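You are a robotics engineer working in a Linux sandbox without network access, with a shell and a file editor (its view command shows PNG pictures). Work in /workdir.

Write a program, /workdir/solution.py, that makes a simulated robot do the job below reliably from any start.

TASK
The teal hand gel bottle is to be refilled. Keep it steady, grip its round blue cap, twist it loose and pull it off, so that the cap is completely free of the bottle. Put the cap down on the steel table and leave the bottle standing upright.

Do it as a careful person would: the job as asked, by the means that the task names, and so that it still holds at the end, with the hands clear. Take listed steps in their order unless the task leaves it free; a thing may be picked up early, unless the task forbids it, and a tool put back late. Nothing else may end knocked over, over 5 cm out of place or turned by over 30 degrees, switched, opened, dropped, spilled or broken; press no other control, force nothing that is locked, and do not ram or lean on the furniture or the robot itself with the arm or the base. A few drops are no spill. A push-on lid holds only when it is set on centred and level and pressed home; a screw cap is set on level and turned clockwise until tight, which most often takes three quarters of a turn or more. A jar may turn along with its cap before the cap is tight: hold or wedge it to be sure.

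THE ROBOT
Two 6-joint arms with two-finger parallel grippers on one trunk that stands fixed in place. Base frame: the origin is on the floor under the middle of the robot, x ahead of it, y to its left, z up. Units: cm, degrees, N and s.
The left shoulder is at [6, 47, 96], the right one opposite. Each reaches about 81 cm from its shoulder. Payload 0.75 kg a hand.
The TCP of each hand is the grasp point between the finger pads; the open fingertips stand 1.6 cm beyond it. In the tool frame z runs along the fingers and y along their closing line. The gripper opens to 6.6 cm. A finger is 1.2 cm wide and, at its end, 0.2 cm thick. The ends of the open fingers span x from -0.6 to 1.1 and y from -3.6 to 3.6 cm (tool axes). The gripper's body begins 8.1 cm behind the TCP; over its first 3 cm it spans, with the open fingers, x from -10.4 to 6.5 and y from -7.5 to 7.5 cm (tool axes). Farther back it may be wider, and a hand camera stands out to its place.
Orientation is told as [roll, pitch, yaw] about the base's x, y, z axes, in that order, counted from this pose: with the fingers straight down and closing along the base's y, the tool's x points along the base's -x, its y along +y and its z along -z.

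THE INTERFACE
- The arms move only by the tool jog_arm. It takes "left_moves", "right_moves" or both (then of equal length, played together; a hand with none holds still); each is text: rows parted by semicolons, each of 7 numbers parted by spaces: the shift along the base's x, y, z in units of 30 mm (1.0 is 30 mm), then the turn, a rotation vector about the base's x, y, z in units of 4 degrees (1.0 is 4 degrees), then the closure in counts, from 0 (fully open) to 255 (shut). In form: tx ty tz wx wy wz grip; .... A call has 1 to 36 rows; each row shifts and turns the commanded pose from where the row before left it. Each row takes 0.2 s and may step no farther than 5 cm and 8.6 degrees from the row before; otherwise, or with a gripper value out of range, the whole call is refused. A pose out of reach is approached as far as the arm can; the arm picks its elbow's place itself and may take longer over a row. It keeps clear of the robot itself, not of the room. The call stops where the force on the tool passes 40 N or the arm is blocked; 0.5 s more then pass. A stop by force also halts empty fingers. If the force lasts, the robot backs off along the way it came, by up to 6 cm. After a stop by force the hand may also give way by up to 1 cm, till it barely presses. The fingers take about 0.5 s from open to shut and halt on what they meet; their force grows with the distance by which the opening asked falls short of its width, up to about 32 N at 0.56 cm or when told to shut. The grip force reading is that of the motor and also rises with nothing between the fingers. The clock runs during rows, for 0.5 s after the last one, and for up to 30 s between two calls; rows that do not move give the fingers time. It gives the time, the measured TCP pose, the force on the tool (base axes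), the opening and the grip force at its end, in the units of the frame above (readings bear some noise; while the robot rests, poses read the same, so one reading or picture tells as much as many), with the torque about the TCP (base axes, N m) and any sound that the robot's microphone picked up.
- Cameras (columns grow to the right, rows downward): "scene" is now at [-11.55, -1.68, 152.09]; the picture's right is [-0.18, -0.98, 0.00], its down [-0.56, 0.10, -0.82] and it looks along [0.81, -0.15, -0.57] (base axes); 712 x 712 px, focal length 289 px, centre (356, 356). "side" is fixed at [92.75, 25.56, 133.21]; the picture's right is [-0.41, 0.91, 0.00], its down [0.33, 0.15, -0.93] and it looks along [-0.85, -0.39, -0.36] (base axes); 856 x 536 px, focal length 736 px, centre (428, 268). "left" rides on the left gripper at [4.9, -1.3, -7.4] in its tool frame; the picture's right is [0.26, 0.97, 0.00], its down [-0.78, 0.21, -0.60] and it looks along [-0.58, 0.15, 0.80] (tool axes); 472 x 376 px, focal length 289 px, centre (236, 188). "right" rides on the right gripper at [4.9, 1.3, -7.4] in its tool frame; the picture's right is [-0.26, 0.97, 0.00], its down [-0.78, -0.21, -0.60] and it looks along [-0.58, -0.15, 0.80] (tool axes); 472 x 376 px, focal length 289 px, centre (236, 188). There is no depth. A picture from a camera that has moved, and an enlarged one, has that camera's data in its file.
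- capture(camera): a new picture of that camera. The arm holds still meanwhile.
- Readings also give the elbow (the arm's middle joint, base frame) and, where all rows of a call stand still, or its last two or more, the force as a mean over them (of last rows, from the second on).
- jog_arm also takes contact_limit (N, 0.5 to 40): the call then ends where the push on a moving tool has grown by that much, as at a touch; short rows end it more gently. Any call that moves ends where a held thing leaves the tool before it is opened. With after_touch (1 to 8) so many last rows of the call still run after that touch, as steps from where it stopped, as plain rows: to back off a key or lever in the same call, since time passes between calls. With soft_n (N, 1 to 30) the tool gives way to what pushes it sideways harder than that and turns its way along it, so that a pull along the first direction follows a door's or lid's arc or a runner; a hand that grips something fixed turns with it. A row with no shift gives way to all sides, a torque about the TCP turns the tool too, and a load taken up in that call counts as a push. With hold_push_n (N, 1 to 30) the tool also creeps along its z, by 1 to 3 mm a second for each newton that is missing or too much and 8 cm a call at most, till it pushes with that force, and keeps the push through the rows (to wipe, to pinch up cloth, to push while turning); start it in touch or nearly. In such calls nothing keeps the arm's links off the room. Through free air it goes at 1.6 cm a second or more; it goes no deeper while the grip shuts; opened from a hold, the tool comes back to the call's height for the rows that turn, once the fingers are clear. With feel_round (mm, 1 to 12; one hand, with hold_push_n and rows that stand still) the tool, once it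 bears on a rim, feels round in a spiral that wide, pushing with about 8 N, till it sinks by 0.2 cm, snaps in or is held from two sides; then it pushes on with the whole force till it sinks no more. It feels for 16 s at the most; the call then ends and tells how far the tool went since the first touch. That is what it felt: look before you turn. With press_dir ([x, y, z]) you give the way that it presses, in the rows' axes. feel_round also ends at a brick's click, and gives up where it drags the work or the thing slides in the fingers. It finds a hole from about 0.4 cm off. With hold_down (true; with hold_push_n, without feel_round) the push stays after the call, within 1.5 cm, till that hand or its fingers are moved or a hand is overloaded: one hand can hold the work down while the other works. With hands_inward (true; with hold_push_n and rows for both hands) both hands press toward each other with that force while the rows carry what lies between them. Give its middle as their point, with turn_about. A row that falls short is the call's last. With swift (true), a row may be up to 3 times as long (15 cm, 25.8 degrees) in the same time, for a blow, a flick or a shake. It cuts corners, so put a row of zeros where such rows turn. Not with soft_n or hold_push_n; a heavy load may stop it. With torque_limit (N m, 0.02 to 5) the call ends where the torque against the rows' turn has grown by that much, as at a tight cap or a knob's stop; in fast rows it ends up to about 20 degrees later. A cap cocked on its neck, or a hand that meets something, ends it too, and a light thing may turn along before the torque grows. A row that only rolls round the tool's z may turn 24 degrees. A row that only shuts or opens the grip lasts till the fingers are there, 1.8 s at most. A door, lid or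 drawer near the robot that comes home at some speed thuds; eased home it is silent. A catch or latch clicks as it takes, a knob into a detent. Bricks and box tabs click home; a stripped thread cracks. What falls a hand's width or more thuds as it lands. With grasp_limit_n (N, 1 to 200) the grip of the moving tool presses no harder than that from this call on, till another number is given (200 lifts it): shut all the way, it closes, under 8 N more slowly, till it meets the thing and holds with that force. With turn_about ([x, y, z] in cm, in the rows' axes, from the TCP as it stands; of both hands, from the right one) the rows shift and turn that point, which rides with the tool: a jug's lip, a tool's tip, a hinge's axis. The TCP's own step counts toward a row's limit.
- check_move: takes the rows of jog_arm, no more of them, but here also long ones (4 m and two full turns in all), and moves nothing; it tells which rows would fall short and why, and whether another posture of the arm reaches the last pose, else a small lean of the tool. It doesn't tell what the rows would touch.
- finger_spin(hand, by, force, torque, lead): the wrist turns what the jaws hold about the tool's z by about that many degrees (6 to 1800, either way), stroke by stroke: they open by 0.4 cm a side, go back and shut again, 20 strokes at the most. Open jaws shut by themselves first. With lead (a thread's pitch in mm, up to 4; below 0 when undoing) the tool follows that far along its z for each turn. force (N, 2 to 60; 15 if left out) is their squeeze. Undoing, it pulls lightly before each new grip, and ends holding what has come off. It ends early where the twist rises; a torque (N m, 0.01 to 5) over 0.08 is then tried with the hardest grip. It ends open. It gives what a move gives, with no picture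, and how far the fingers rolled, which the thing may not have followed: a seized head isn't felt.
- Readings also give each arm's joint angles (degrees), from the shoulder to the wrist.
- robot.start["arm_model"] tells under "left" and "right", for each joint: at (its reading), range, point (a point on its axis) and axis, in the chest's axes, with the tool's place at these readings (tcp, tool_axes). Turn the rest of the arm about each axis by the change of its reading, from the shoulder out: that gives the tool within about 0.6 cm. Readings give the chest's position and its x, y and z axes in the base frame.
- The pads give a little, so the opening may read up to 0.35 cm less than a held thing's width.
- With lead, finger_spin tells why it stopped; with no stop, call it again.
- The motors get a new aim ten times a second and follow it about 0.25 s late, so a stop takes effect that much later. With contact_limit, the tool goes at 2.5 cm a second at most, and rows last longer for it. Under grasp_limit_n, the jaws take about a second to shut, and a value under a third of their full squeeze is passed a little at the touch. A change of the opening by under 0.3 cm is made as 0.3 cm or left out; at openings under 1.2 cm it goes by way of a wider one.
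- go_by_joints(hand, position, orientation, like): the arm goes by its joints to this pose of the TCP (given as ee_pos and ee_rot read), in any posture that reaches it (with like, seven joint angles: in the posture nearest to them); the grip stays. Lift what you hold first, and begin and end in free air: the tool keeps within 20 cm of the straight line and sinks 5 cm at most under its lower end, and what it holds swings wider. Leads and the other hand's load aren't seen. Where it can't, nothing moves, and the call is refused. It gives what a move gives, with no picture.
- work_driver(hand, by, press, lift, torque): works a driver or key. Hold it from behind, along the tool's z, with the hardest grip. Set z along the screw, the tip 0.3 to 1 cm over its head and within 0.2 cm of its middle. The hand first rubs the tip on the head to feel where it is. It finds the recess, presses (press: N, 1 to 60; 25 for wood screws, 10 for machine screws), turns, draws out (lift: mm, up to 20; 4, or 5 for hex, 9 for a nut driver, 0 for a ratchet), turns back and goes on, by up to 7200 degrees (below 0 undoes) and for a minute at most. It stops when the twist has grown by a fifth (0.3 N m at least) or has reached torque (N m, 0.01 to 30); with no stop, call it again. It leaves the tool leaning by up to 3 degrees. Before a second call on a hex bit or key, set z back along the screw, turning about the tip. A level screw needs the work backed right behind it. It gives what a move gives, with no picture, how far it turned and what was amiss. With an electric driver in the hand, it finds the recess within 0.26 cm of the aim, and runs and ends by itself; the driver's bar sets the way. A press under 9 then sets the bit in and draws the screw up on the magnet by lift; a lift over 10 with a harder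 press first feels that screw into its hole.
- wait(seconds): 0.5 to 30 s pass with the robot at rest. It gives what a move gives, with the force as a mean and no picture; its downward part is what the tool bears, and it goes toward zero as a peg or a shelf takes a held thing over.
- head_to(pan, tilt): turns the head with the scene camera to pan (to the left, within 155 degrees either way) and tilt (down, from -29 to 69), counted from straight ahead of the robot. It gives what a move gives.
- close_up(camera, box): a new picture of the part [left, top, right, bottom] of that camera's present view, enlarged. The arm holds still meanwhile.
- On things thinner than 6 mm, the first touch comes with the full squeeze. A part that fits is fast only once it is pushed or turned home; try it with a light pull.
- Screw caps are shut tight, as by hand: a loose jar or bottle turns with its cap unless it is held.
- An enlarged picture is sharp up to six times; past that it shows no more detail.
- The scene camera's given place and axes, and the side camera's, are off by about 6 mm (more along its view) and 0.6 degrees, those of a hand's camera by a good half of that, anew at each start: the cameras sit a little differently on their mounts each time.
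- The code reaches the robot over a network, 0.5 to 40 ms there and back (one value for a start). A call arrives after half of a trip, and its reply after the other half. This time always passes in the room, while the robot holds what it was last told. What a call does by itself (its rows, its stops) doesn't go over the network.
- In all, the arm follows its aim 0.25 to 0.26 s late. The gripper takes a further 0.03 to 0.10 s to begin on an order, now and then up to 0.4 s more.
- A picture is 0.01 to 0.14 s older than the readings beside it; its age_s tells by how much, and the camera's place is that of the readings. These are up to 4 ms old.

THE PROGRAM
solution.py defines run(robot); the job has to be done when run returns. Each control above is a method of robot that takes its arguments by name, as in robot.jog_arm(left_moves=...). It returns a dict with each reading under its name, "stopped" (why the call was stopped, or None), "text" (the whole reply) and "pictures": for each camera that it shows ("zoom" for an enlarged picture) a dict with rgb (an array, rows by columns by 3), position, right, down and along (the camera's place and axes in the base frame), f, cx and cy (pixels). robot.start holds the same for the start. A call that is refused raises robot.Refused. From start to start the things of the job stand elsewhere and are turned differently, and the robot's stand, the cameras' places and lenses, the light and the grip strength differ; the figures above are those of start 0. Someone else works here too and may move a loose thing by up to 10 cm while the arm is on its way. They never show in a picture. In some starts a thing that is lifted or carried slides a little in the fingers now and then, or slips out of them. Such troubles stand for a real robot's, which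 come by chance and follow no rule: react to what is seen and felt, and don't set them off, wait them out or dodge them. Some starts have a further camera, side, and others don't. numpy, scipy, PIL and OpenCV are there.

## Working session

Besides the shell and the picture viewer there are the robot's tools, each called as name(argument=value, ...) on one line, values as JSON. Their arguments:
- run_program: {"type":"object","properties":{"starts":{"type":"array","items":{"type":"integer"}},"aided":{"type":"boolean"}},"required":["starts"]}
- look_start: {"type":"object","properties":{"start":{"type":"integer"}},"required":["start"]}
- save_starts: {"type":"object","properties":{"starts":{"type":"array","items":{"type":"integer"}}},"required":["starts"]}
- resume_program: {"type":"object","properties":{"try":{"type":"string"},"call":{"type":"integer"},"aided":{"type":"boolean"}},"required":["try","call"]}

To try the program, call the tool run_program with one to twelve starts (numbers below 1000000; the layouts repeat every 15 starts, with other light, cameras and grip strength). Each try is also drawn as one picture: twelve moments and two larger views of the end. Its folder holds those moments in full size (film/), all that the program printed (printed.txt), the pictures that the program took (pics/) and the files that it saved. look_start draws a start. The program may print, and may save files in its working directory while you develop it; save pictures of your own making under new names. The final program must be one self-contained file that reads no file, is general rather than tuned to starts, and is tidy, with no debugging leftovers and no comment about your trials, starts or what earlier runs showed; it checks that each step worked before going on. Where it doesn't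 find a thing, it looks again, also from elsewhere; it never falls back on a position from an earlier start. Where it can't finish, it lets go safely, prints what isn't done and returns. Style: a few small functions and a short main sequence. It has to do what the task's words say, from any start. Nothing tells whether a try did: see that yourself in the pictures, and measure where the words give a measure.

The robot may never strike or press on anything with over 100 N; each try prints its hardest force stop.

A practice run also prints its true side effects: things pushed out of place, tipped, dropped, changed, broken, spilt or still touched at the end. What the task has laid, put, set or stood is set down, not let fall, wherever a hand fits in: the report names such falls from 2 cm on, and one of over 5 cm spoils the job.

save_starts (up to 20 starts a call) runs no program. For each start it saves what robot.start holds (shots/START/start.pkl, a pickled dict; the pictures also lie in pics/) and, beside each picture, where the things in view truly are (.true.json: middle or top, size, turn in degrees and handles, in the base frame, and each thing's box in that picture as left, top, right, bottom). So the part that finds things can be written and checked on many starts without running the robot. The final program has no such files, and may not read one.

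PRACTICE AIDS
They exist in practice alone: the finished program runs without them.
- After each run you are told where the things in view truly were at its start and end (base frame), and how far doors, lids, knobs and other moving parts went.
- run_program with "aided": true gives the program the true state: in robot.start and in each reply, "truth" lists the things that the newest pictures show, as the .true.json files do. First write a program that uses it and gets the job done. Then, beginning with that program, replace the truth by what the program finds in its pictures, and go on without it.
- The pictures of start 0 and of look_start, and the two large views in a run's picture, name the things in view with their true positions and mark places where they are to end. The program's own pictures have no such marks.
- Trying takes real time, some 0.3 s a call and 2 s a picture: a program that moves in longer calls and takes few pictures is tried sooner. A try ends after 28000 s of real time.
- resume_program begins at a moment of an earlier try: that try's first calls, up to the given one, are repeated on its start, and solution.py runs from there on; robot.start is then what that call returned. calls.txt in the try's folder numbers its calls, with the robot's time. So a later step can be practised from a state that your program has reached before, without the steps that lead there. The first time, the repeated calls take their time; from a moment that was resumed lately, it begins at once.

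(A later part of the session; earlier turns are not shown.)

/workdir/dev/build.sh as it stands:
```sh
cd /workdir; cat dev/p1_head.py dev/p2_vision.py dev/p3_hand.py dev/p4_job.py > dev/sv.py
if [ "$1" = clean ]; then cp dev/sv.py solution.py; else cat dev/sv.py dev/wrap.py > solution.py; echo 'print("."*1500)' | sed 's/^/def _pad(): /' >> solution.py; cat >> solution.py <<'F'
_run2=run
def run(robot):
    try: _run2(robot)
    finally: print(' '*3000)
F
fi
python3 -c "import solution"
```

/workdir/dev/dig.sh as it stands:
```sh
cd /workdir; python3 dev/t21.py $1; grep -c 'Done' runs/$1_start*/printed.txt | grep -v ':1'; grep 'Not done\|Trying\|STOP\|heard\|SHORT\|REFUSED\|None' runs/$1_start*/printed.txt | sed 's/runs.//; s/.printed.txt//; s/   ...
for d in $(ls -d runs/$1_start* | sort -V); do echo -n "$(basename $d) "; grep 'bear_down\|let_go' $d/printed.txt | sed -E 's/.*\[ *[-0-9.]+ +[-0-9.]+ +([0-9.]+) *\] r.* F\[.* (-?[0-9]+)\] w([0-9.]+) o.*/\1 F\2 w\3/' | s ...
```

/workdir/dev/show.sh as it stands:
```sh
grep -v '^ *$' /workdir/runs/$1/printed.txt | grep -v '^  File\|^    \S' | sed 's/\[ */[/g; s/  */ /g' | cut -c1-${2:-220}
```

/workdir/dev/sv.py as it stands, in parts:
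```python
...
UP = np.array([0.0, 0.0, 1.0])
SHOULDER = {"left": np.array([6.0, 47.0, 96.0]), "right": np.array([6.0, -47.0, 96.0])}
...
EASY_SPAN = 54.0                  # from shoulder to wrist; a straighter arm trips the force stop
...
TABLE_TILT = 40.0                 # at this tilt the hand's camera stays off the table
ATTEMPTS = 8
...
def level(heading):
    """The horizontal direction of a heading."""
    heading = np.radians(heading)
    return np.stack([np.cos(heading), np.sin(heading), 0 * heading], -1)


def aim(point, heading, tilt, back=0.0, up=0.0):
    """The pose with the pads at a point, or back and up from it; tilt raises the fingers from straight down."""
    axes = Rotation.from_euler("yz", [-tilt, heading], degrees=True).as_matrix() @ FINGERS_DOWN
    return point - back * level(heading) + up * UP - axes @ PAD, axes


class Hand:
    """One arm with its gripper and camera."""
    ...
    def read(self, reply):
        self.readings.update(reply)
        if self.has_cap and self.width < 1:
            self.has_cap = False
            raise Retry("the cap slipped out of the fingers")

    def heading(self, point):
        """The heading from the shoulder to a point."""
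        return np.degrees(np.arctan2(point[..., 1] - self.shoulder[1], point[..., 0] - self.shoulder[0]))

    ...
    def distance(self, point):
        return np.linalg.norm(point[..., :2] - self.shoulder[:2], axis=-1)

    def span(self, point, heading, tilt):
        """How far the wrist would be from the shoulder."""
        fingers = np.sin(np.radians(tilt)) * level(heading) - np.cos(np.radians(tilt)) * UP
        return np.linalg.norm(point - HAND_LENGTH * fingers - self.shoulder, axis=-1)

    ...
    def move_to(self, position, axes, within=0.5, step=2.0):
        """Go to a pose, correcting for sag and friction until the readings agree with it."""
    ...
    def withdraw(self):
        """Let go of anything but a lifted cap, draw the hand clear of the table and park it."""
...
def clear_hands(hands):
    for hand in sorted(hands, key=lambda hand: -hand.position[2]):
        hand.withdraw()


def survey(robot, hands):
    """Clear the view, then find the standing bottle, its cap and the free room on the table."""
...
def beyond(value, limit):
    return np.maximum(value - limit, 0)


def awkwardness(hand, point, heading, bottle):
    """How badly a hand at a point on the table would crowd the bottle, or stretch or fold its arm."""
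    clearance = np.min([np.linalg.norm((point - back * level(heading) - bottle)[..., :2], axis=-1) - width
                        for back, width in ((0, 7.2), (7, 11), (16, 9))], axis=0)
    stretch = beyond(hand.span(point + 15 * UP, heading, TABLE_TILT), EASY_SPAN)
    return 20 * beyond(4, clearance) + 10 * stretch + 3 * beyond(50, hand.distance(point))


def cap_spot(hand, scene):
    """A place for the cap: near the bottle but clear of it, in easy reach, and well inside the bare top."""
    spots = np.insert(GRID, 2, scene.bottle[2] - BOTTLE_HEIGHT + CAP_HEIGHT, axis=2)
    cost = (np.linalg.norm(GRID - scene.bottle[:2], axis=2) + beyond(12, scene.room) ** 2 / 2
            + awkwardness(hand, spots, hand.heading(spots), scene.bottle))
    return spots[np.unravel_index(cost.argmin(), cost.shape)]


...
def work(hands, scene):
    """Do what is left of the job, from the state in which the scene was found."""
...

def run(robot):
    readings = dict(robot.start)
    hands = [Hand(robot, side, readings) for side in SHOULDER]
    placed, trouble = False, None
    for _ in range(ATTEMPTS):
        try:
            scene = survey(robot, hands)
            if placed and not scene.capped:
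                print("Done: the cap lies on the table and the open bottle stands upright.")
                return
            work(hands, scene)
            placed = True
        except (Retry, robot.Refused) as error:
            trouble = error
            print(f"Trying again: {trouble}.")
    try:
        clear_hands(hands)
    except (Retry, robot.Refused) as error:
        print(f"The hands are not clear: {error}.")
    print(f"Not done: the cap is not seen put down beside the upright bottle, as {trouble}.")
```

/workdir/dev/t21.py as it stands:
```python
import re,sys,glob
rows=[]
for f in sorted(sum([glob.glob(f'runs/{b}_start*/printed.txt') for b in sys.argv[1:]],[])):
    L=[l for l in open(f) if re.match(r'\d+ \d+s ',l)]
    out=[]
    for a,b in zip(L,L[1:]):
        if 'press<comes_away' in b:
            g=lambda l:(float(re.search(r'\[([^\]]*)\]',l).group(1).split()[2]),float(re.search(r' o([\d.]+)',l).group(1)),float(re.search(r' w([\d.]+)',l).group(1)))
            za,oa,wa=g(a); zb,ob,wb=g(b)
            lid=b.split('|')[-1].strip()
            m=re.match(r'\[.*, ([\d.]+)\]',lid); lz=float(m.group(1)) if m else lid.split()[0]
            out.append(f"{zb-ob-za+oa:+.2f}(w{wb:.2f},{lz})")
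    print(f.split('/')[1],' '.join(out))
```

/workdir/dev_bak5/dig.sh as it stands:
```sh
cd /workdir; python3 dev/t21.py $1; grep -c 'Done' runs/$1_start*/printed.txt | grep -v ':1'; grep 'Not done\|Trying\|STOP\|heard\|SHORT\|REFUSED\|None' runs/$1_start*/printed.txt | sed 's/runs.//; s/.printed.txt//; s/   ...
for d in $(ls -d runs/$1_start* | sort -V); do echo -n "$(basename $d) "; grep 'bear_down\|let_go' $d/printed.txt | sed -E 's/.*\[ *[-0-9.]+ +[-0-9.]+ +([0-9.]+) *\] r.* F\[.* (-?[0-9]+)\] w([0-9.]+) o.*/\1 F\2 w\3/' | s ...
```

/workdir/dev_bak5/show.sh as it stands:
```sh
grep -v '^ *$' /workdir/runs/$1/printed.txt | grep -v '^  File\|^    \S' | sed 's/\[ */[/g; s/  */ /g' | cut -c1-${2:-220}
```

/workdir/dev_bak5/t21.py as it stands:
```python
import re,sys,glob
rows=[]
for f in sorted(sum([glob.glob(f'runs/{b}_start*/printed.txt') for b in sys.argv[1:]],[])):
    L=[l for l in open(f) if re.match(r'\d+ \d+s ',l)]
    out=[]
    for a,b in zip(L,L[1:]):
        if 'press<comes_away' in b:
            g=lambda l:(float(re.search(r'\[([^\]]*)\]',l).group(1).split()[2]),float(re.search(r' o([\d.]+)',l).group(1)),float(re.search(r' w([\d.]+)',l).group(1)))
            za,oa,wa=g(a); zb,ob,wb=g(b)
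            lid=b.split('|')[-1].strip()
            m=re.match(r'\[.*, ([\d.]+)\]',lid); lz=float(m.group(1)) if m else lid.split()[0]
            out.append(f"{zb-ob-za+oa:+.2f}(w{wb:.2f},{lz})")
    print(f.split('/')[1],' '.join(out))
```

run_program(starts=[0,1,2,3,4,5,6,7], aided=true)

```text
start 0: the program ran to its end; ended at 173 s after 122 calls; force stops 0; side effects: none; picture: runs/032_start0/film.png
truly, at the start (base frame, cm): hand gel bottle middle [50.4, -4.3, 95.8], turned -51.0 degrees; lid middle [50.4, -4.3, 101.1], turned -51.0 degrees; water bottle cap middle [43.8, 45.5, 90.7], turned -45.0 degrees
truly, at the end (base frame, cm): hand gel bottle middle [50.0, -4.4, 95.8], turned -55.0 degrees; water bottle cap middle [43.8, 45.5, 90.7], turned -45.0 degrees

start 1: the program ran to its end; ended at 149 s after 104 calls; force stops 0; side effects: none; picture: runs/032_start1/film.png
truly, at the start (base frame, cm): hand gel bottle middle [48.5, -0.7, 95.8], turned 96.0 degrees; lid middle [48.5, -0.7, 101.1], turned 96.0 degrees; water bottle cap middle [47.4, 42.0, 90.7], turned -45.0 degrees
truly, at the end (base frame, cm): hand gel bottle middle [48.3, -0.6, 95.8], turned 95.0 degrees; water bottle cap middle [47.4, 42.0, 90.7], turned -45.0 degrees

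start 2: the program ran to its end; ended at 136 s after 92 calls; force stops 0; side effects: none; picture: runs/032_start2/film.png
truly, at the start (base frame, cm): hand gel bottle middle [41.2, 5.5, 95.8], turned 165.0 degrees; lid middle [41.2, 5.5, 101.1], turned 165.0 degrees; water bottle cap middle [47.4, 42.0, 90.7], turned -45.0 degrees; purple mug middle [62.4, -25.4, 94.6], turned -107.0 degrees
truly, at the end (base frame, cm): hand gel bottle middle [41.0, 5.4, 95.8], turned 165.0 degrees; water bottle cap middle [47.4, 42.0, 90.7], turned -45.0 degrees; lid middle [48.5, 15.4, 90.8], turned 77.0 degrees

start 3: the program ran to its end; ended at 141 s after 94 calls; force stops 0; side effects: none; picture: runs/032_start3/film.png
truly, at the start (base frame, cm): hand gel bottle middle [39.8, 9.0, 95.8], turned -107.0 degrees; lid middle [39.8, 9.0, 101.1], turned -107.0 degrees; water bottle cap middle [47.4, 42.0, 90.7], turned -45.0 degrees
truly, at the end (base frame, cm): hand gel bottle middle [39.5, 9.0, 95.8], turned -106.0 degrees; water bottle cap middle [47.4, 42.0, 90.7], turned -45.0 degrees

start 4: the program ran to its end; ended at 132 s after 90 calls; force stops 0; side effects: none; picture: runs/032_start4/film.png
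truly, at the start (base frame, cm): hand gel bottle middle [32.3, 3.3, 95.8], turned 58.0 degrees; lid middle [32.3, 3.3, 101.1], turned 58.0 degrees; purple mug middle [54.8, -17.8, 94.6], turned -107.0 degrees; water bottle cap middle [43.8, 45.5, 90.7], turned -45.0 degrees
truly, at the end (base frame, cm): hand gel bottle middle [35.0, 4.6, 95.8], turned 43.0 degrees; water bottle cap middle [43.8, 45.5, 90.7], turned -45.0 degrees

start 5: the program ran to its end; ended at 159 s after 111 calls; force stops 0; side effects: none; picture: runs/032_start5/film.png
truly, at the start (base frame, cm): hand gel bottle middle [52.0, 2.2, 95.8], turned -26.0 degrees; lid middle [52.0, 2.2, 101.1], turned -26.0 degrees; water bottle cap middle [54.4, 42.0, 90.7], turned -45.0 degrees
truly, at the end (base frame, cm): hand gel bottle middle [51.4, 2.8, 95.8], turned -26.0 degrees; water bottle cap middle [54.4, 42.0, 90.7], turned -45.0 degrees; lid middle [38.3, 19.1, 90.8], turned 125.0 degrees

start 6: the program ran to its end; ended at 137 s after 92 calls; force stops 0; side effects: none; picture: runs/032_start6/film.png
truly, at the start (base frame, cm): hand gel bottle middle [40.8, 10.8, 95.8], turned 171.0 degrees; lid middle [40.8, 10.8, 101.1], turned 171.0 degrees; water bottle cap middle [47.4, 42.0, 90.7], turned -45.0 degrees; purple mug middle [58.6, -21.7, 94.6], turned -107.0 degrees
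truly, at the end (base frame, cm): hand gel bottle middle [40.2, 10.9, 95.8], turned 171.0 degrees; water bottle cap middle [47.4, 42.0, 90.7], turned -45.0 degrees; lid middle [54.6, 22.5, 90.8], turned 112.0 degrees

start 7: the program ran to its end; ended at 153 s after 102 calls; force stops 0; side effects: none; picture: runs/032_start7/film.png
truly, at the start (base frame, cm): hand gel bottle middle [46.1, 11.5, 95.8], turned 48.0 degrees; lid middle [46.1, 11.5, 101.1], turned 47.0 degrees; water bottle cap middle [47.4, 42.0, 90.7], turned -45.0 degrees
truly, at the end (base frame, cm): hand gel bottle middle [45.0, 12.2, 95.8], turned 50.0 degrees; water bottle cap middle [47.4, 42.0, 90.7], turned -45.0 degrees; lid middle [31.9, 18.0, 90.8], turned -22.0 degrees
```

```bash
cd /workdir && bash dev/dig.sh 032; grep 'OFFSET\|DROP\|Done' runs/032*/printed.txt; bash dev/show.sh 032_start4 200
```

```text
032_start0 +0.04(w2.66,101.2) +0.06(w2.79,101.3) +0.05(w2.73,101.4) +0.08(w2.79,101.4) +0.06(w2.75,101.5) +1.81(w2.77,103.3) +3.69(w2.77,106.9)
032_start1 -0.02(w2.81,101.3) -0.03(w2.79,101.4) -0.04(w2.79,101.5) +3.86(w2.79,106.0)
032_start2 +0.03(w2.79,101.3) +0.05(w2.81,101.4) +3.24(w2.81,104.7)
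032_start3 +0.09(w2.84,101.3) +0.05(w2.84,101.4) +4.17(w2.84,105.6)
032_start4 +0.03(w2.81,101.3) +0.02(w2.81,101.4) +3.64(w2.81,105.1)
032_start5 +0.08(w2.81,101.3) +0.11(w2.74,101.3) +0.08(w2.77,101.4) +0.13(w2.77,101.5) +3.74(w2.77,105.1)
032_start6 -0.00(w2.67,101.3) +0.05(w2.82,101.4) +5.01(w2.82,107.0)
032_start7 -0.04(w2.79,101.3) -0.00(w2.71,101.4) +0.04(w2.82,101.5) +1.34(w2.79,102.8) +4.10(w2.79,107.0)
032_start0:93 137s put_cap_down<work R [ 48.83 -10.18 114.43] r[83 52 0] q[ 59 43 70 -60] F[ 1 2 -4] w0.00 o115.28 w6.57 F-7 [50.0, -4.4, 95.8] -55 0 | [39.0, -5.3, 90.8] 113 180 heard: thud
032_start0:Trying again: the cap slipped out of the fingers.
032_start1:71 111s put_cap_down<work L [ 40.54 8.44 104.93] r[-48 39 -2] q[92 3 42 -2] F[ 8 -10 0] w0.00 o115.70 w6.59 F6 [48.3, -0.6, 95.8] 95 0 | [36.9, 8.6, 90.8] -32 0 heard: thud
032_start1:Trying again: the cap slipped out of the fingers.
032_start2:61 100s put_cap_down<work L [ 45.84 16.96 104.15] r[-37 40 -2] q[98 4 39 -2] F[ 4 -4 -1] w0.00 o115.53 w6.60 F-5 [41.0, 5.4, 95.8] 165 0 | [48.3, 15.4, 90.8] 76 0 heard: thud
032_start2:Trying again: the cap slipped out of the fingers.
032_start3:62 100s put_cap_down<work L [ 48.77 20.5 105.62] r[-32 41 -1] q[96 3 40 -3] F[-2 1 -2] w0.00 o115.61 w6.61 F-3 [39.5, 9.0, 95.8] -106 0 | [60.9, 16.3, 90.8] -19 180 heard: thud
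032_start3:Trying again: the cap slipped out of the fingers.
032_start4:61 96s put_cap_down<work L [ 27.58 4.07 113.79] r[-9 37 0] q[ 65 -34 86 65] F[ 0 2 -6] w0.00 o115.31 w6.59 F-5 [32.3, 3.4, 95.8] 56 0 | [27.7, 5.9, 90.8] -113 180 heard: thud
032_start4:Trying again: the cap slipped out of the fingers.
032_start5:80 121s put_cap_down<work L [ 43.07 11.3 105.15] r[-44 40 -2] q[93 2 41 -1] F[ 8 -7 0] w0.00 o115.49 w6.57 F-6 [51.4, 2.8, 95.8] -26 0 | [38.1, 19.4, 90.8] 125 180 heard: thud
032_start5:Trying again: the cap slipped out of the fingers.
032_start6:60 97s put_cap_down<work L [ 49.58 23.31 106.32] r[-30 41 -2] q[96 5 41 -4] F[0 0 4] w0.00 o115.67 w6.60 F2 heard: thud
032_start6:Trying again: the cap slipped out of the fingers.
032_start7:70 114s put_cap_down<work L [ 50.36 24.27 104.59] r[-27 41 -1] q[99 2 37 -2] F[ 1 -1 6] w0.00 o115.64 w6.60 F6 [45.0, 12.2, 95.8] 50 0 | [31.3, 17.9, 90.8] -23 0 heard: thud
032_start7:Trying again: the cap slipped out of the fingers.
032_start0 99.25 F7 w5.70|99.19 F24 w5.54|99.28 F18 w5.49|109.61 F-5 w6.58|
032_start1 99.51 F5 w5.38|99.52 F20 w5.33|99.49 F14 w5.31|107.6 F-3 w6.55|
032_start2 98.76 F5 w5.69|98.74 F21 w5.69|98.73 F15 w5.65|106.45 F-6 w6.60|
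032_start3 98.85 F5 w5.74|98.85 F23 w5.68|98.81 F14 w5.68|94.49 F-2 w6.61|
032_start4 98.59 F4 w5.58|98.65 F24 w5.58|98.66 F15 w5.54|108.53 F-4 w6.59|
032_start5 98.81 F5 w5.48|98.8 F23 w5.38|98.79 F16 w5.41|107.29 F-9 w6.57|
032_start6 98.01 F4 w5.30|98.05 F22 w5.18|98.02 F16 w5.21|95.45 F-6 w6.60|
032_start7 97.91 F5 w5.19|97.91 F22 w5.17|97.96 F16 w5.06|93.52 F-4 w6.58|
runs/032_start0/printed.txt:   OFFSET [ 7.69 -6.4   0.  ]
runs/032_start0/printed.txt:   DROP at [ 48.82 -10.19 114.38]
runs/032_start0/printed.txt:Done: the cap lies on the table and the open bottle stands upright.
runs/032_start1/printed.txt:   OFFSET [-3.7   9.29  0.  ]
runs/032_start1/printed.txt:   DROP at [ 40.59   8.4  104.92]
runs/032_start1/printed.txt:Done: the cap lies on the table and the open bottle stands upright.
runs/032_start2/printed.txt:   OFFSET [-8.86  4.63  0.  ]
runs/032_start2/printed.txt:   DROP at [ 45.82  16.86 104.42]
runs/032_start2/printed.txt:Done: the cap lies on the table and the open bottle stands upright.
runs/032_start3/printed.txt:   OFFSET [-7.29 -6.85  0.  ]
runs/032_start3/printed.txt:   DROP at [ 48.7   20.47 105.65]
runs/032_start3/printed.txt:Done: the cap lies on the table and the open bottle stands upright.
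runs/032_start4/printed.txt:   OFFSET [0.58 9.98 0.  ]
runs/032_start4/printed.txt:   DROP at [ 27.62   4.05 113.69]
runs/032_start4/printed.txt:Done: the cap lies on the table and the open bottle stands upright.
runs/032_start5/printed.txt:   OFFSET [-6.5  7.6  0. ]
runs/032_start5/printed.txt:   DROP at [ 43.07  11.24 105.16]
runs/032_start5/printed.txt:Done: the cap lies on the table and the open bottle stands upright.
runs/032_start6/printed.txt:   OFFSET [-7.31 -6.82  0.  ]
runs/032_start6/printed.txt:   DROP at [ 49.49  23.2  106.4 ]
runs/032_start6/printed.txt:Done: the cap lies on the table and the open bottle stands upright.
runs/032_start7/printed.txt:   OFFSET [ 6.29 -7.77  0.  ]
runs/032_start7/printed.txt:   DROP at [ 50.29  24.18 104.68]
runs/032_start7/printed.txt:Done: the cap lies on the table and the open bottle stands upright.
1 2s swing_to<withdraw L [27.87 46.93 115.76] r[0 1 0] q[94 0 110 0] F[11 -1 8] w6.59 o112.14 w6.59 F11 [32.3, 3.3, 95.8] 58 0 | 101.1 58
2 4s swing_to<withdraw R [27.76 -46.94 115.66] r[0 1 0] q[94 0 110 0] F[10 1 10] w6.59 o115.72 w6.59 F8 [32.3, 3.3, 95.8] 58 0
 fit body [31.79 2.28 102.08] 0.82
 fit body [31.57 2.17 102.07] 0.81
 OFFSET [0.58 9.98 0. ]
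6 9s swing_to<hold_bottle R [34.33 -5.86 109.23] r[96 82 0] q[107 -85 -60 65] F[1 1 5] w6.59 o115.66 w6.59 F4 [32.3, 3.3, 95.8] 58 0 | 101.1 58
7 11s move_to<close_in R [33.66 -3.84 101.53] r[96 82 0] q[111 -76 -60 50] F[2 0 5] w6.59 o115.65 w6.59 F4 [32.3, 3.3, 95.8] 58 0 | 101.1 58
 fit cap [28.47 3.47 101.81] [0.9, 0.9, 0.88]
9 12s move_to<close_in R [29.39 -2.45 99.28] r[96 81 2] q[117 -69 -57 45] F[12 9 -7] w6.59 o115.65 w6.59 F3 [32.3, 3.3, 95.8] 58 0 | 101.1 58
10 13s move_to<close_in R [28.98 -2.61 101.14] r[96 80 2] q[118 -71 -55 49] F[4 1 -8] w6.59 o115.65 w6.59 F4 [32.3, 3.3, 95.8] 58 0 | 101.1 58
 fit cap [28.58 3.86 102.06] [0.86, 0.86, 0.86]
12 14s move_to<close_in R [28.29 3.47 102.42] r[96 81 0] q[107 -68 -49 50] F[-8 -13 1] w6.59 o115.65 w6.59 F3 [32.3, 3.3, 95.8] 58 0 | 101.1 58
13 15s move_to<close_in R [28.7 3.88 101.4 ] r[96 81 1] q[106 -68 -49 50] F[-9 -11 3] w6.59 o115.65 w6.59 F3 [32.3, 3.3, 95.8] 58 0 | 101.1 58
 fit cap [29.02 3.7 101.85] [0.81, 0.81, 0.79]
15 17s move_to<hold_bottle R [29.01 3.97 99.64] r[96 82 0] q[107 -65 -51 45] F[0 3 6] w6.59 o115.65 w6.59 F3 [32.3, 3.3, 95.8] 58 0 | 101.1 58
16 18s move_to<hold_bottle R [29.08 3.75 98.54] r[96 82 0] q[108 -64 -52 43] F[2 3 6] w6.59 o115.65 w6.59 F2 [32.3, 3.3, 95.8] 58 0 | 101.1 58
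17 19s grip<bear_down R [29.12 3.71 98.59] r[96 82 0] q[108 -63 -52 43] F[-2 2 4] w5.58 o115.65 w6.59 F3 [32.4, 3.3, 95.8] 57 0 | 101.1 57
18 22s press<bear_down R [29.15 3.77 98.65] r[96 85 0] q[108 -60 -55 39] F[1 2 23] w5.58 o115.68 w6.59 F2 [32.4, 3.4, 95.8] 57 0 | 101.1 57
19 25s press<bear_down R [29.16 3.77 98.65] r[96 85 0] q[108 -59 -55 38] F[0 1 24] w5.58 o115.68 w6.59 F1 [32.4, 3.4, 95.8] 57 0 | 101.1 57
20 26s swing_to<reach_for L [25.5 15.15 111.31] r[-72 37 0] q[107 13 58 -23] F[1 -1 8] w6.59 o98.65 w5.58 F24 [32.4, 3.4, 95.8] 57 0 | 101.1 57
21 28s move_to<close_in L [25.72 13.79 107.15] r[-72 37 0] q[113 14 49 -23] F[1 -1 8] w6.59 o98.65 w5.58 F24 [32.4, 3.4, 95.8] 57 0 | 101.1 57
 fit cap [32.33 3.47 101.8 ] [0.78, 0.77, 0.78]
23 29s move_to<close_in L [30.12 9.32 104.67] r[-72 36 0] q[104 16 47 -27] F[-9 10 -4] w6.59 o98.65 w5.58 F23 [32.4, 3.4, 95.8] 57 0 | 101.1 57
 fit cap [32.38 3.35 101.68] [0.8, 0.8, 0.77]
 SWEEP left d 51.0 tilt 37 [-50. 50.] holder 96.0
25 31s move_to<close_in L [32.39 2.87 103.58] r[-109 38 0] q[79 36 68 -71] F[-14 12 -6] w6.59 o98.65 w5.58 F24 [32.4, 3.4, 95.8] 57 0 | 101.1 57
 fit cap [32.47 3.34 101.51] [0.81, 0.81, 0.77]
27 32s move_to<grip_cap L [32.54 2.85 102.72] r[-109 38 0] q[80 36 67 -72] F[2 -4 8] w6.59 o98.65 w5.58 F24 [32.4, 3.4, 95.8] 57 0 | 101.1 57
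28 34s move_to<grip_cap L [32.37 3.12 101.39] r[-109 38 0] q[83 37 65 -74] F[8 -8 11] w6.55 o98.65 w5.58 F24 [32.4, 3.4, 95.8] 57 0 | 101.1 57
29 35s grip<grip_cap L [32.39 3.15 101.29] r[-109 38 0] q[83 37 65 -74] F[7 -5 8] w2.84 o98.65 w5.58 F24 [32.4, 3.4, 95.8] 56 0 | 101.1 57
30 39s twist_off<work L [32.65 3.19 102. ] r[-9 39 -1] q[83 -38 64 75] F[1 9 0] w2.81 o98.71 w5.54 F25 [32.3, 3.4, 95.8] 57 1 | 101.3 148
31 44s press<comes_away L [32.34 3.34 102.05] r[-8 37 1] q[81 -36 67 73] F[-1 12 -14] w2.81 o98.73 w5.54 F25 [32.1, 3.6, 95.9] 57 2 | 101.3 149
32 45s grip<twist_off L [32.31 3.5 102.14] r[-9 37 2] q[81 -36 68 72] F[-2 9 -8] w6.59 o98.67 w5.54 F25 [32.2, 3.5, 95.8] 56 0 | 101.3 149
33 49s move_to<close_in L [32.28 3.11 103.96] r[-109 37 -2] q[77 36 71 -69] F[-14 13 -5] w6.59 o98.67 w5.54 F24 [32.2, 3.5, 95.8] 56 0 | 101.3 149
34 50s move_to<close_in L [32.47 3.07 103.87] r[-109 38 -2] q[77 36 71 -70] F[2 -3 8] w6.59 o98.67 w5.54 F25 [32.2, 3.5, 95.8] 56 0 | 101.3 149
35 50s move_to<close_in L [32.47 3.17 103.3 ] r[-109 38 -2] q[78 36 70 -71] F[3 -3 7] w6.59 o98.67 w5.54 F25 [32.2, 3.5, 95.8] 56 0 | 101.3 149
 fit cap [32.28 3.47 101.59] [0.9, 0.88, 0.87]
37 52s move_to<grip_cap L [32.35 3.25 101.87] r[-109 38 -2] q[81 37 68 -73] F[3 -2 8] w6.59 o98.67 w5.54 F24 [32.2, 3.5, 95.8] 56 0 | 101.3 149
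38 52s move_to<grip_cap L [32.29 3.31 101.5 ] r[-109 38 -2] q[82 37 67 -73] F[4 -4 7] w6.59 o98.67 w5.54 F26 [32.2, 3.5, 95.8] 56 0 | 101.3 149
39 53s grip<grip_cap L [32.25 3.28 101.48] r[-109 38 -2] q[82 37 67 -73] F[1 1 6] w2.81 o98.67 w5.54 F24 [32.3, 3.5, 95.8] 56 0 | 101.3 150
40 57s twist_off<work L [32.39 3.24 102.16] r[-9 39 -2] q[84 -37 62 75] F[1 10 2] w2.81 o98.68 w5.54 F24 [32.3, 3.5, 95.8] 56 0 | 101.4 -109
41 62s press<comes_away L [32.14 3.42 102.26] r[-8 37 -1] q[82 -36 66 73] F[-1 12 -14] w2.81 o98.76 w5.54 F25 [32.1, 3.6, 95.9] 57 1 | 101.4 -108
42 63s grip<twist_off L [31.99 3.47 102.38] r[-9 37 0] q[82 -36 66 73] F[-2 10 -7] w6.59 o98.68 w5.54 F25 [32.2, 3.5, 95.8] 56 0 | 101.4 -109
43 66s move_to<close_in L [32. 3.41 104.13] r[-109 37 -2] q[78 36 71 -69] F[-14 11 -6] w6.59 o98.69 w5.51 F25 [32.2, 3.5, 95.8] 56 0 | 101.4 -109
44 67s move_to<close_in L [32.15 3.18 103.76] r[-109 37 -2] q[78 36 70 -70] F[-2 1 3] w6.59 o98.69 w5.51 F26 [32.2, 3.5, 95.8] 56 0 | 101.4 -109
 fit cap [32.31 3.52 101.71] [0.83, 0.83, 0.82]
46 69s move_to<grip_cap L [32.3 3.13 102.23] r[-109 38 -2] q[80 37 68 -72] F[3 -2 6] w6.59 o98.69 w5.51 F26 [32.2, 3.5, 95.8] 56 0 | 101.4 -109
47 69s move_to<grip_cap L [32.28 3.29 101.53] r[-109 38 -2] q[82 37 67 -73] F[7 -6 10] w6.59 o98.68 w5.51 F25 [32.2, 3.5, 95.8] 56 0 | 101.4 -109
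48 70s grip<grip_cap L [32.23 3.29 101.49] r[-109 38 -2] q[82 37 67 -73] F[1 0 5] w2.81 o98.69 w5.51 F24 [32.3, 3.5, 95.8] 56 0 | 101.4 -107
49 74s twist_off<work L [32.43 3.28 102.15] r[-10 39 -2] q[85 -37 62 74] F[-2 9 1] w2.81 o98.69 w5.51 F25 [32.3, 3.5, 95.8] 56 0 | 101.5 -7
50 79s press<comes_away L [32.21 3.57 105.78] r[-9 37 1] q[76 -34 72 68] F[-1 2 -9] w2.81 o98.68 w5.51 F26 [32.3, 3.5, 95.8] 56 0 | [32.0, 3.8, 105.1] -7 4
51 80s move_to<twist_off L [27.73 4.02 113.03] r[-9 37 1] q[66 -34 86 65] F[1 1 -10] w2.81 o98.68 w5.51 F25 [32.3, 3.5, 95.8] 56 0 | [27.5, 4.3, 112.3] -7 4
52 82s let_go<withdraw R [29. 3.88 98.66] r[96 85 -1] q[108 -60 -55 38] F[-4 0 15] w5.54 o113.16 w2.81 F-9 [32.3, 3.5, 95.8] 56 0 | [27.5, 4.3, 112.5] -7 4
53 83s let_go<withdraw R [28.98 3.86 98.65] r[97 83 -1] q[108 -62 -53 41] F[-2 2 7] w5.54 o113.22 w2.81 F-9 [32.3, 3.5, 95.8] 56 0 | [27.5, 4.3, 112.5] -7 4
54 84s let_go<withdraw R [29.01 3.82 98.69] r[96 82 0] q[107 -64 -52 43] F[2 4 0] w5.47 o113.28 w2.81 F-6 [32.3, 3.4, 95.8] 56 0 | [27.5, 4.3, 112.6] -7 4
55 85s grip<let_go R [29.06 3.8 98.43] r[96 81 1] q[107 -64 -51 44] F[2 3 0] w6.59 o113.32 w2.81 F-8 [32.3, 3.4, 95.8] 56 0 | [27.5, 4.3, 112.6] -7 4
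56 86s move_to<withdraw R [28.97 3.69 99.46] r[96 80 2] q[107 -68 -50 50] F[-1 0 -10] w6.59 o113.40 w2.81 F-7 [32.3, 3.4, 95.8] 56 0 | [27.5, 4.3, 112.7] -7 4
57 87s move_to<withdraw R [29.21 3.92 101.52] r[96 80 2] q[105 -71 -48 54] F[0 0 -9] w6.59 o113.45 w2.81 F-5 [32.3, 3.4, 95.8] 56 0 | [27.5, 4.3, 112.7] -7 3
58 89s move_to<withdraw R [30.86 -6.33 105.8 ] r[96 81 1] q[117 -80 -59 59] F[11 10 -3] w6.59 o113.55 w2.81 F-6 [32.3, 3.4, 95.8] 56 0 | [27.5, 4.3, 112.8] -7 3
59 90s withdraw<work R [30.77 -6.58 111.37] r[96 81 2] q[111 -87 -58 72] F[1 0 -9] w6.59 o113.59 w2.81 F-4 [32.3, 3.4, 95.8] 56 0 | [27.5, 4.3, 112.9] -7 3
60 94s swing_to<withdraw R [27.67 -47.02 115.26] r[0 2 0] q[95 0 110 0] F[1 1 -9] w6.59 o113.69 w2.81 F-3 [32.3, 3.4, 95.8] 56 0 | [27.4, 4.3, 113.0] -7 3
 DROP at [27.62 4.05 113.69]
61 96s put_cap_down<work L [27.58 4.07 113.79] r[-9 37 0] q[65 -34 86 65] F[0 2 -6] w0.00 o115.31 w6.59 F-5 [32.3, 3.4, 95.8] 56 0 | [27.7, 5.9, 90.8] -113 180 heard: thud
 SPOT [42. 13. 91.41] d 50.0 room 9.0
62 99s move_to<put_cap_down L [41.97 13.09 107.44] r[-43 40 -2] q[94 2 44 -1] F[6 -7 7] w0.00 o115.39 w6.59 F-4 [32.3, 3.4, 95.8] 56 0 | [27.7, 5.9, 90.8] -113 180
Trying again: the cap slipped out of the fingers.
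63 100s let_go<withdraw L [42.03 13.16 108.45] r[-43 40 -2] q[92 3 47 -2] F[-9 6 -9] w0.00 o115.41 w6.59 F-3 [32.3, 3.4, 95.8] 56 0 | [27.7, 5.9, 90.8] -113 180
64 101s grip<let_go L [42.02 13.19 108.53] r[-43 39 -2] q[92 3 47 -2] F[-5 5 -4] w6.59 o115.43 w6.59 F-3 [32.3, 3.4, 95.8] 56 0 | [27.7, 5.9, 90.8] -113 180
65 103s swing_to<withdraw L [27.86 46.89 115.73] r[0 1 0] q[94 0 110 0] F[11 -2 9] w6.59 o115.45 w6.59 F-2 [32.3, 3.4, 95.8] 56 0
 fit body [31.69 2.38 102.18] 0.93
 fit body [31.42 2.25 102.15] 0.79
69 106s swing_to<reach_for R [19.22 -3.98 111.17] r[48 40 0] q[93 -25 59 41] F[0 0 6] w6.59 o115.70 w6.59 F6 [32.3, 3.4, 95.8] 56 0 | [27.7, 5.9, 90.8] -113 180
70 108s move_to<close_in R [19.52 -3.11 97.21] r[48 40 0] q[112 -38 36 59] F[0 2 8] w6.59 o115.68 w6.59 F3 [32.3, 3.4, 95.8] 56 0 | [27.7, 5.9, 90.8] -113 180
 fit cap [25.51 7.78 92.89] [0.82, 0.82, 0.78]
72 110s move_to<close_in R [21.52 3.37 95.82] r[48 39 0] q[97 -34 38 54] F[-3 -16 -3] w6.59 o115.67 w6.59 F8 [32.3, 3.4, 95.8] 56 0 | [27.7, 5.9, 90.8] -113 180
 fit cap [25.88 7.74 92.58] [0.82, 0.83, 0.8]
74 112s move_to<close_in R [25.97 7.67 94.49] r[48 39 0] q[84 -29 38 46] F[-6 -18 -1] w6.59 o115.66 w6.59 F7 [34.3, 4.4, 95.8] 45 0 | [27.7, 5.9, 90.8] -113 180
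 fit cap [26.32 7.61 92.23] [0.76, 0.76, 0.77]
76 113s move_to<grip_cap R [26.52 8.03 93.37] r[48 39 0] q[84 -30 36 46] F[-3 -2 6] w6.59 o115.65 w6.59 F5 [35.0, 4.6, 95.8] 43 0 | [27.7, 5.9, 90.8] -113 180
77 114s move_to<grip_cap R [26.57 7.79 92.85] r[48 39 0] q[84 -30 36 47] F[0 5 6] w6.59 o115.64 w6.59 F6 [35.0, 4.6, 95.8] 43 0 | [27.7, 5.9, 90.8] -113 180
78 115s grip<grip_cap R [26.68 7.75 92.81] r[48 39 -1] q[85 -31 36 47] F[0 -1 5] w2.74 o115.64 w6.59 F5 [35.0, 4.6, 95.8] 43 0 | [27.9, 5.8, 90.8] -113 180
79 116s move_to<set_down R [26.57 7.62 93.14] r[48 38 -1] q[83 -28 38 45] F[-2 -7 -6] w2.74 o115.63 w6.59 F4 [35.0, 4.6, 95.8] 43 0 | [27.7, 5.6, 91.2] -113 178
80 116s move_to<set_down R [26.54 7.8 94.17] r[48 37 -1] q[81 -27 41 43] F[0 -2 -8] w2.74 o115.63 w6.59 F4 [35.0, 4.6, 95.8] 43 0 | [27.6, 5.8, 92.2] -113 178
81 122s press<set_down R [26.49 7.9 92.78] r[48 40 0] q[85 -32 35 48] F[3 11 10] w2.74 o115.62 w6.59 F4 [35.0, 4.6, 95.8] 43 0 | [27.7, 5.9, 90.8] -114 180
82 123s grip<set_down R [26.35 7.82 92.55] r[48 40 0] q[85 -31 35 48] F[0 -2 5] w6.59 o115.62 w6.59 F3 [35.0, 4.6, 95.8] 43 0 | [27.7, 5.9, 90.8] -116 180
83 124s move_to<withdraw R [26.29 7.35 92.78] r[48 37 -1] q[84 -29 38 45] F[0 -3 -8] w6.59 o115.62 w6.59 F2 [35.0, 4.6, 95.8] 43 0 | [27.7, 5.9, 90.8] -116 180
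84 126s move_to<withdraw R [26.38 8.05 95.4 ] r[48 37 -1] q[79 -26 43 42] F[1 -2 -8] w6.59 o115.62 w6.59 F2 [35.0, 4.6, 95.8] 43 0 | [27.7, 5.9, 90.8] -116 180
85 128s move_to<withdraw R [22.44 4.35 105.23] r[48 38 -1] q[80 -24 55 40] F[5 15 0] w6.59 o115.63 w6.59 F2 [35.0, 4.6, 95.8] 43 0 | [27.7, 5.9, 90.8] -116 180
86 129s withdraw<clear_hands R [22.28 4.22 112.49] r[48 38 -1] q[66 -22 67 34] F[-1 -10 -8] w6.59 o115.63 w6.59 F2 [35.0, 4.6, 95.8] 43 0 | [27.7, 5.9, 90.8] -116 180
87 131s swing_to<withdraw R [27.89 -46.97 115.68] r[0 1 0] q[94 0 110 0] F[12 1 9] w6.59 o115.63 w6.59 F1 [35.0, 4.6, 95.8] 43 0
 fit body [34.37 3.53 102.23] 0.93
 fit body [34.3 3.43 101.99] 0.79
Done: the cap lies on the table and the open bottle stands upright.
```

```bash
cd /workdir && python3 - <<'E'
p='dev/p4_job.py'
s=open(p).read()
old=s[s.index('    clearance = np.min('):s.index('def cap_spot(')]
new='''    crowding = sum(beyond(clearance, np.linalg.norm((point - back * level(heading) - bottle)[..., :2], axis=-1))
                   for back, clearance in ((0, 11.2), (7, 15), (16, 13)))
    stretch = beyond(hand.span(point + 15 * UP, heading, TABLE_TILT), EASY_SPAN)
    return 20 * crowding + 10 * stretch + 3 * beyond(50, hand.distance(point))


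'''
s=s.replace(old,new)
old=s[s.index('def run(robot):'):]
new='''def give_up(robot, hands, scene, trouble):
    """Set down the cap if it is still held, clear the hands and tell what is not done."""
    print(f"Not done: the cap is not seen put down beside the upright bottle, as {trouble}.")
    try:
        clear_hands(hands)
        for hand in hands:
            if hand.has_cap:
                put_cap_down(hand, scene)
                hand.withdraw()
    except (Retry, robot.Refused) as error:
        print(f"The hands are not clear: {error}.")


def run(robot):
    readings = dict(robot.start)
    hands = [Hand(robot, side, readings) for side in SHOULDER]
    scene, placed, trouble = None, False, "the cap is still on the bottle"
    for _ in range(ATTEMPTS):
        try:
            scene = survey(robot, hands)
            if placed and not scene.capped:
                print("Done: the cap lies on the table and the open bottle stands upright.")
                return
            placed = False
            work(hands, scene)
            placed = True
        except (Retry, robot.Refused) as error:
            trouble = error
            print(f"Trying again: {trouble}.")
    give_up(robot, hands, scene, trouble)
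'''
s=s.replace(old,new)
open(p,'w').write(s)
E
bash dev/build.sh
cat > dev/exp52.py <<'E'

# experiment: the cap is dropped once beside the bottle
_state={'drop':True}
_pcd=put_cap_down
def put_cap_down(hand,scene):
    if _state['drop']:
        _state['drop']=False
        rng=np.random.default_rng(int(abs(scene.bottle[0])*1000))
        d=6.5*level(hand.heading(scene.bottle)+rng.uniform(0,360))
        hand.move_to(*aim(scene.bottle+d, hand.heading(scene.bottle), TABLE_TILT, up=6), within=1)
        print('   DROP at',hand.position)
        hand.robot.jog_arm(**{hand.side+'_moves':'0 0 0 0 0 0 0;0 0 0 0 0 0 0;0 0 0 0 0 0 255'})
    _pcd(hand,scene)
_run3=run
def run(robot):
    try: _run3(robot)
    finally: print(' '*3000)
E
cat dev/sv.py dev/wrap.py dev/exp52.py > solution.py; python3 -c "import solution"
```

```text
(no output)
```

run_program(starts=[4,8,9,10,11,12,13,14], aided=true)

```text
start 4: the program ran to its end; ended at 137 s after 92 calls; force stops 0; side effects: none; picture: runs/033_start4/film.png
truly, at the start (base frame, cm): hand gel bottle middle [32.3, 3.3, 95.8], turned 58.0 degrees; lid middle [32.3, 3.3, 101.1], turned 58.0 degrees; purple mug middle [54.8, -17.8, 94.6], turned -107.0 degrees; water bottle cap middle [43.8, 45.5, 90.7], turned -45.0 degrees
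truly, at the end (base frame, cm): hand gel bottle middle [32.2, 3.4, 95.8], turned 58.0 degrees; water bottle cap middle [43.8, 45.5, 90.7], turned -45.0 degrees

start 8: the program ran to its end; ended at 160 s after 109 calls; force stops 0; side effects: none; picture: runs/033_start8/film.png
truly, at the start (base frame, cm): hand gel bottle middle [51.5, 0.9, 95.8], turned 110.0 degrees; lid middle [51.5, 0.9, 101.1], turned 110.0 degrees; water bottle cap middle [50.9, 38.5, 90.7], turned -45.0 degrees
truly, at the end (base frame, cm): hand gel bottle middle [51.0, 1.3, 95.8], turned 111.0 degrees; water bottle cap middle [50.9, 38.5, 90.7], turned -45.0 degrees

start 9: the program ran to its end; ended at 136 s after 93 calls; force stops 0; side effects: none; picture: runs/033_start9/film.png
truly, at the start (base frame, cm): hand gel bottle middle [47.0, 4.4, 95.8], turned -143.0 degrees; lid middle [47.0, 4.4, 101.1], turned -143.0 degrees
truly, at the end (base frame, cm): hand gel bottle middle [46.5, 6.8, 95.8], turned -128.0 degrees; water bottle cap middle [43.8, 45.5, 90.7], turned -45.0 degrees

start 10: the program ran to its end; ended at 169 s after 133 calls; force stops 0; side effects: teal bottle was pushed out of place; picture: runs/033_start10/film.png
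truly, at the start (base frame, cm): hand gel bottle middle [48.3, -17.9, 95.8], turned 123.0 degrees; lid middle [48.3, -17.9, 101.1], turned 123.0 degrees; purple mug middle [31.2, -62.9, 94.6], turned -152.0 degrees
truly, at the end (base frame, cm): hand gel bottle middle [45.1, -13.8, 95.8], turned 152.0 degrees; purple mug middle [31.2, -62.9, 94.6], turned -152.0 degrees

start 11: the program ran to its end; ended at 214 s after 220 calls; force stops 0; side effects: none; picture: runs/033_start11/film.png
truly, at the start (base frame, cm): hand gel bottle middle [51.0, 1.8, 95.8], turned -75.0 degrees; lid middle [51.0, 1.8, 101.1], turned -75.0 degrees; water bottle cap middle [47.4, 42.0, 90.7], turned -45.0 degrees
truly, at the end (base frame, cm): hand gel bottle middle [49.9, 2.4, 95.8], turned -75.0 degrees; lid middle [44.0, 52.7, 91.5], turned 121.0 degrees; water bottle cap middle [47.4, 42.0, 90.7], turned -45.0 degrees

start 12: the program ran to its end; ended at 169 s after 125 calls; force stops 0; side effects: none; picture: runs/033_start12/film.png
truly, at the start (base frame, cm): hand gel bottle middle [55.2, -12.6, 95.8], turned -55.0 degrees; lid middle [55.2, -12.6, 101.1], turned -55.0 degrees
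truly, at the end (base frame, cm): hand gel bottle middle [54.4, -13.0, 95.8], turned -59.0 degrees; water bottle cap middle [47.4, 42.0, 90.7], turned -45.0 degrees

start 13: the program ran to its end; ended at 235 s after 191 calls; force stops 0; side effects: none; picture: runs/033_start13/film.png
truly, at the start (base frame, cm): hand gel bottle middle [48.4, -16.9, 95.8], turned -135.0 degrees; water bottle cap middle [43.8, 45.6, 90.7], turned -45.0 degrees; lid middle [48.4, -16.9, 101.1], turned -135.0 degrees; purple mug middle [65.1, -35.4, 94.6], turned -107.0 degrees; water bottle middle [72.4, 58.9, 100.6], turned -53.0 degrees
truly, at the end (base frame, cm): hand gel bottle middle [48.0, -17.0, 95.8], turned -130.0 degrees; water bottle cap middle [43.8, 45.6, 90.7], turned -45.0 degrees

start 14: the program ran to its end; ended at 189 s after 143 calls; force stops 0; side effects: none; picture: runs/033_start14/film.png
truly, at the start (base frame, cm): hand gel bottle middle [52.4, 1.2, 95.8], turned 160.0 degrees; lid middle [52.4, 1.2, 101.1], turned 160.0 degrees; water bottle cap middle [47.4, 42.0, 90.7], turned -45.0 degrees; purple mug middle [64.2, -27.2, 94.6], turned -107.0 degrees
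truly, at the end (base frame, cm): hand gel bottle middle [52.0, 1.5, 95.8], turned 162.0 degrees; water bottle cap middle [47.4, 42.0, 90.7], turned -45.0 degrees
```

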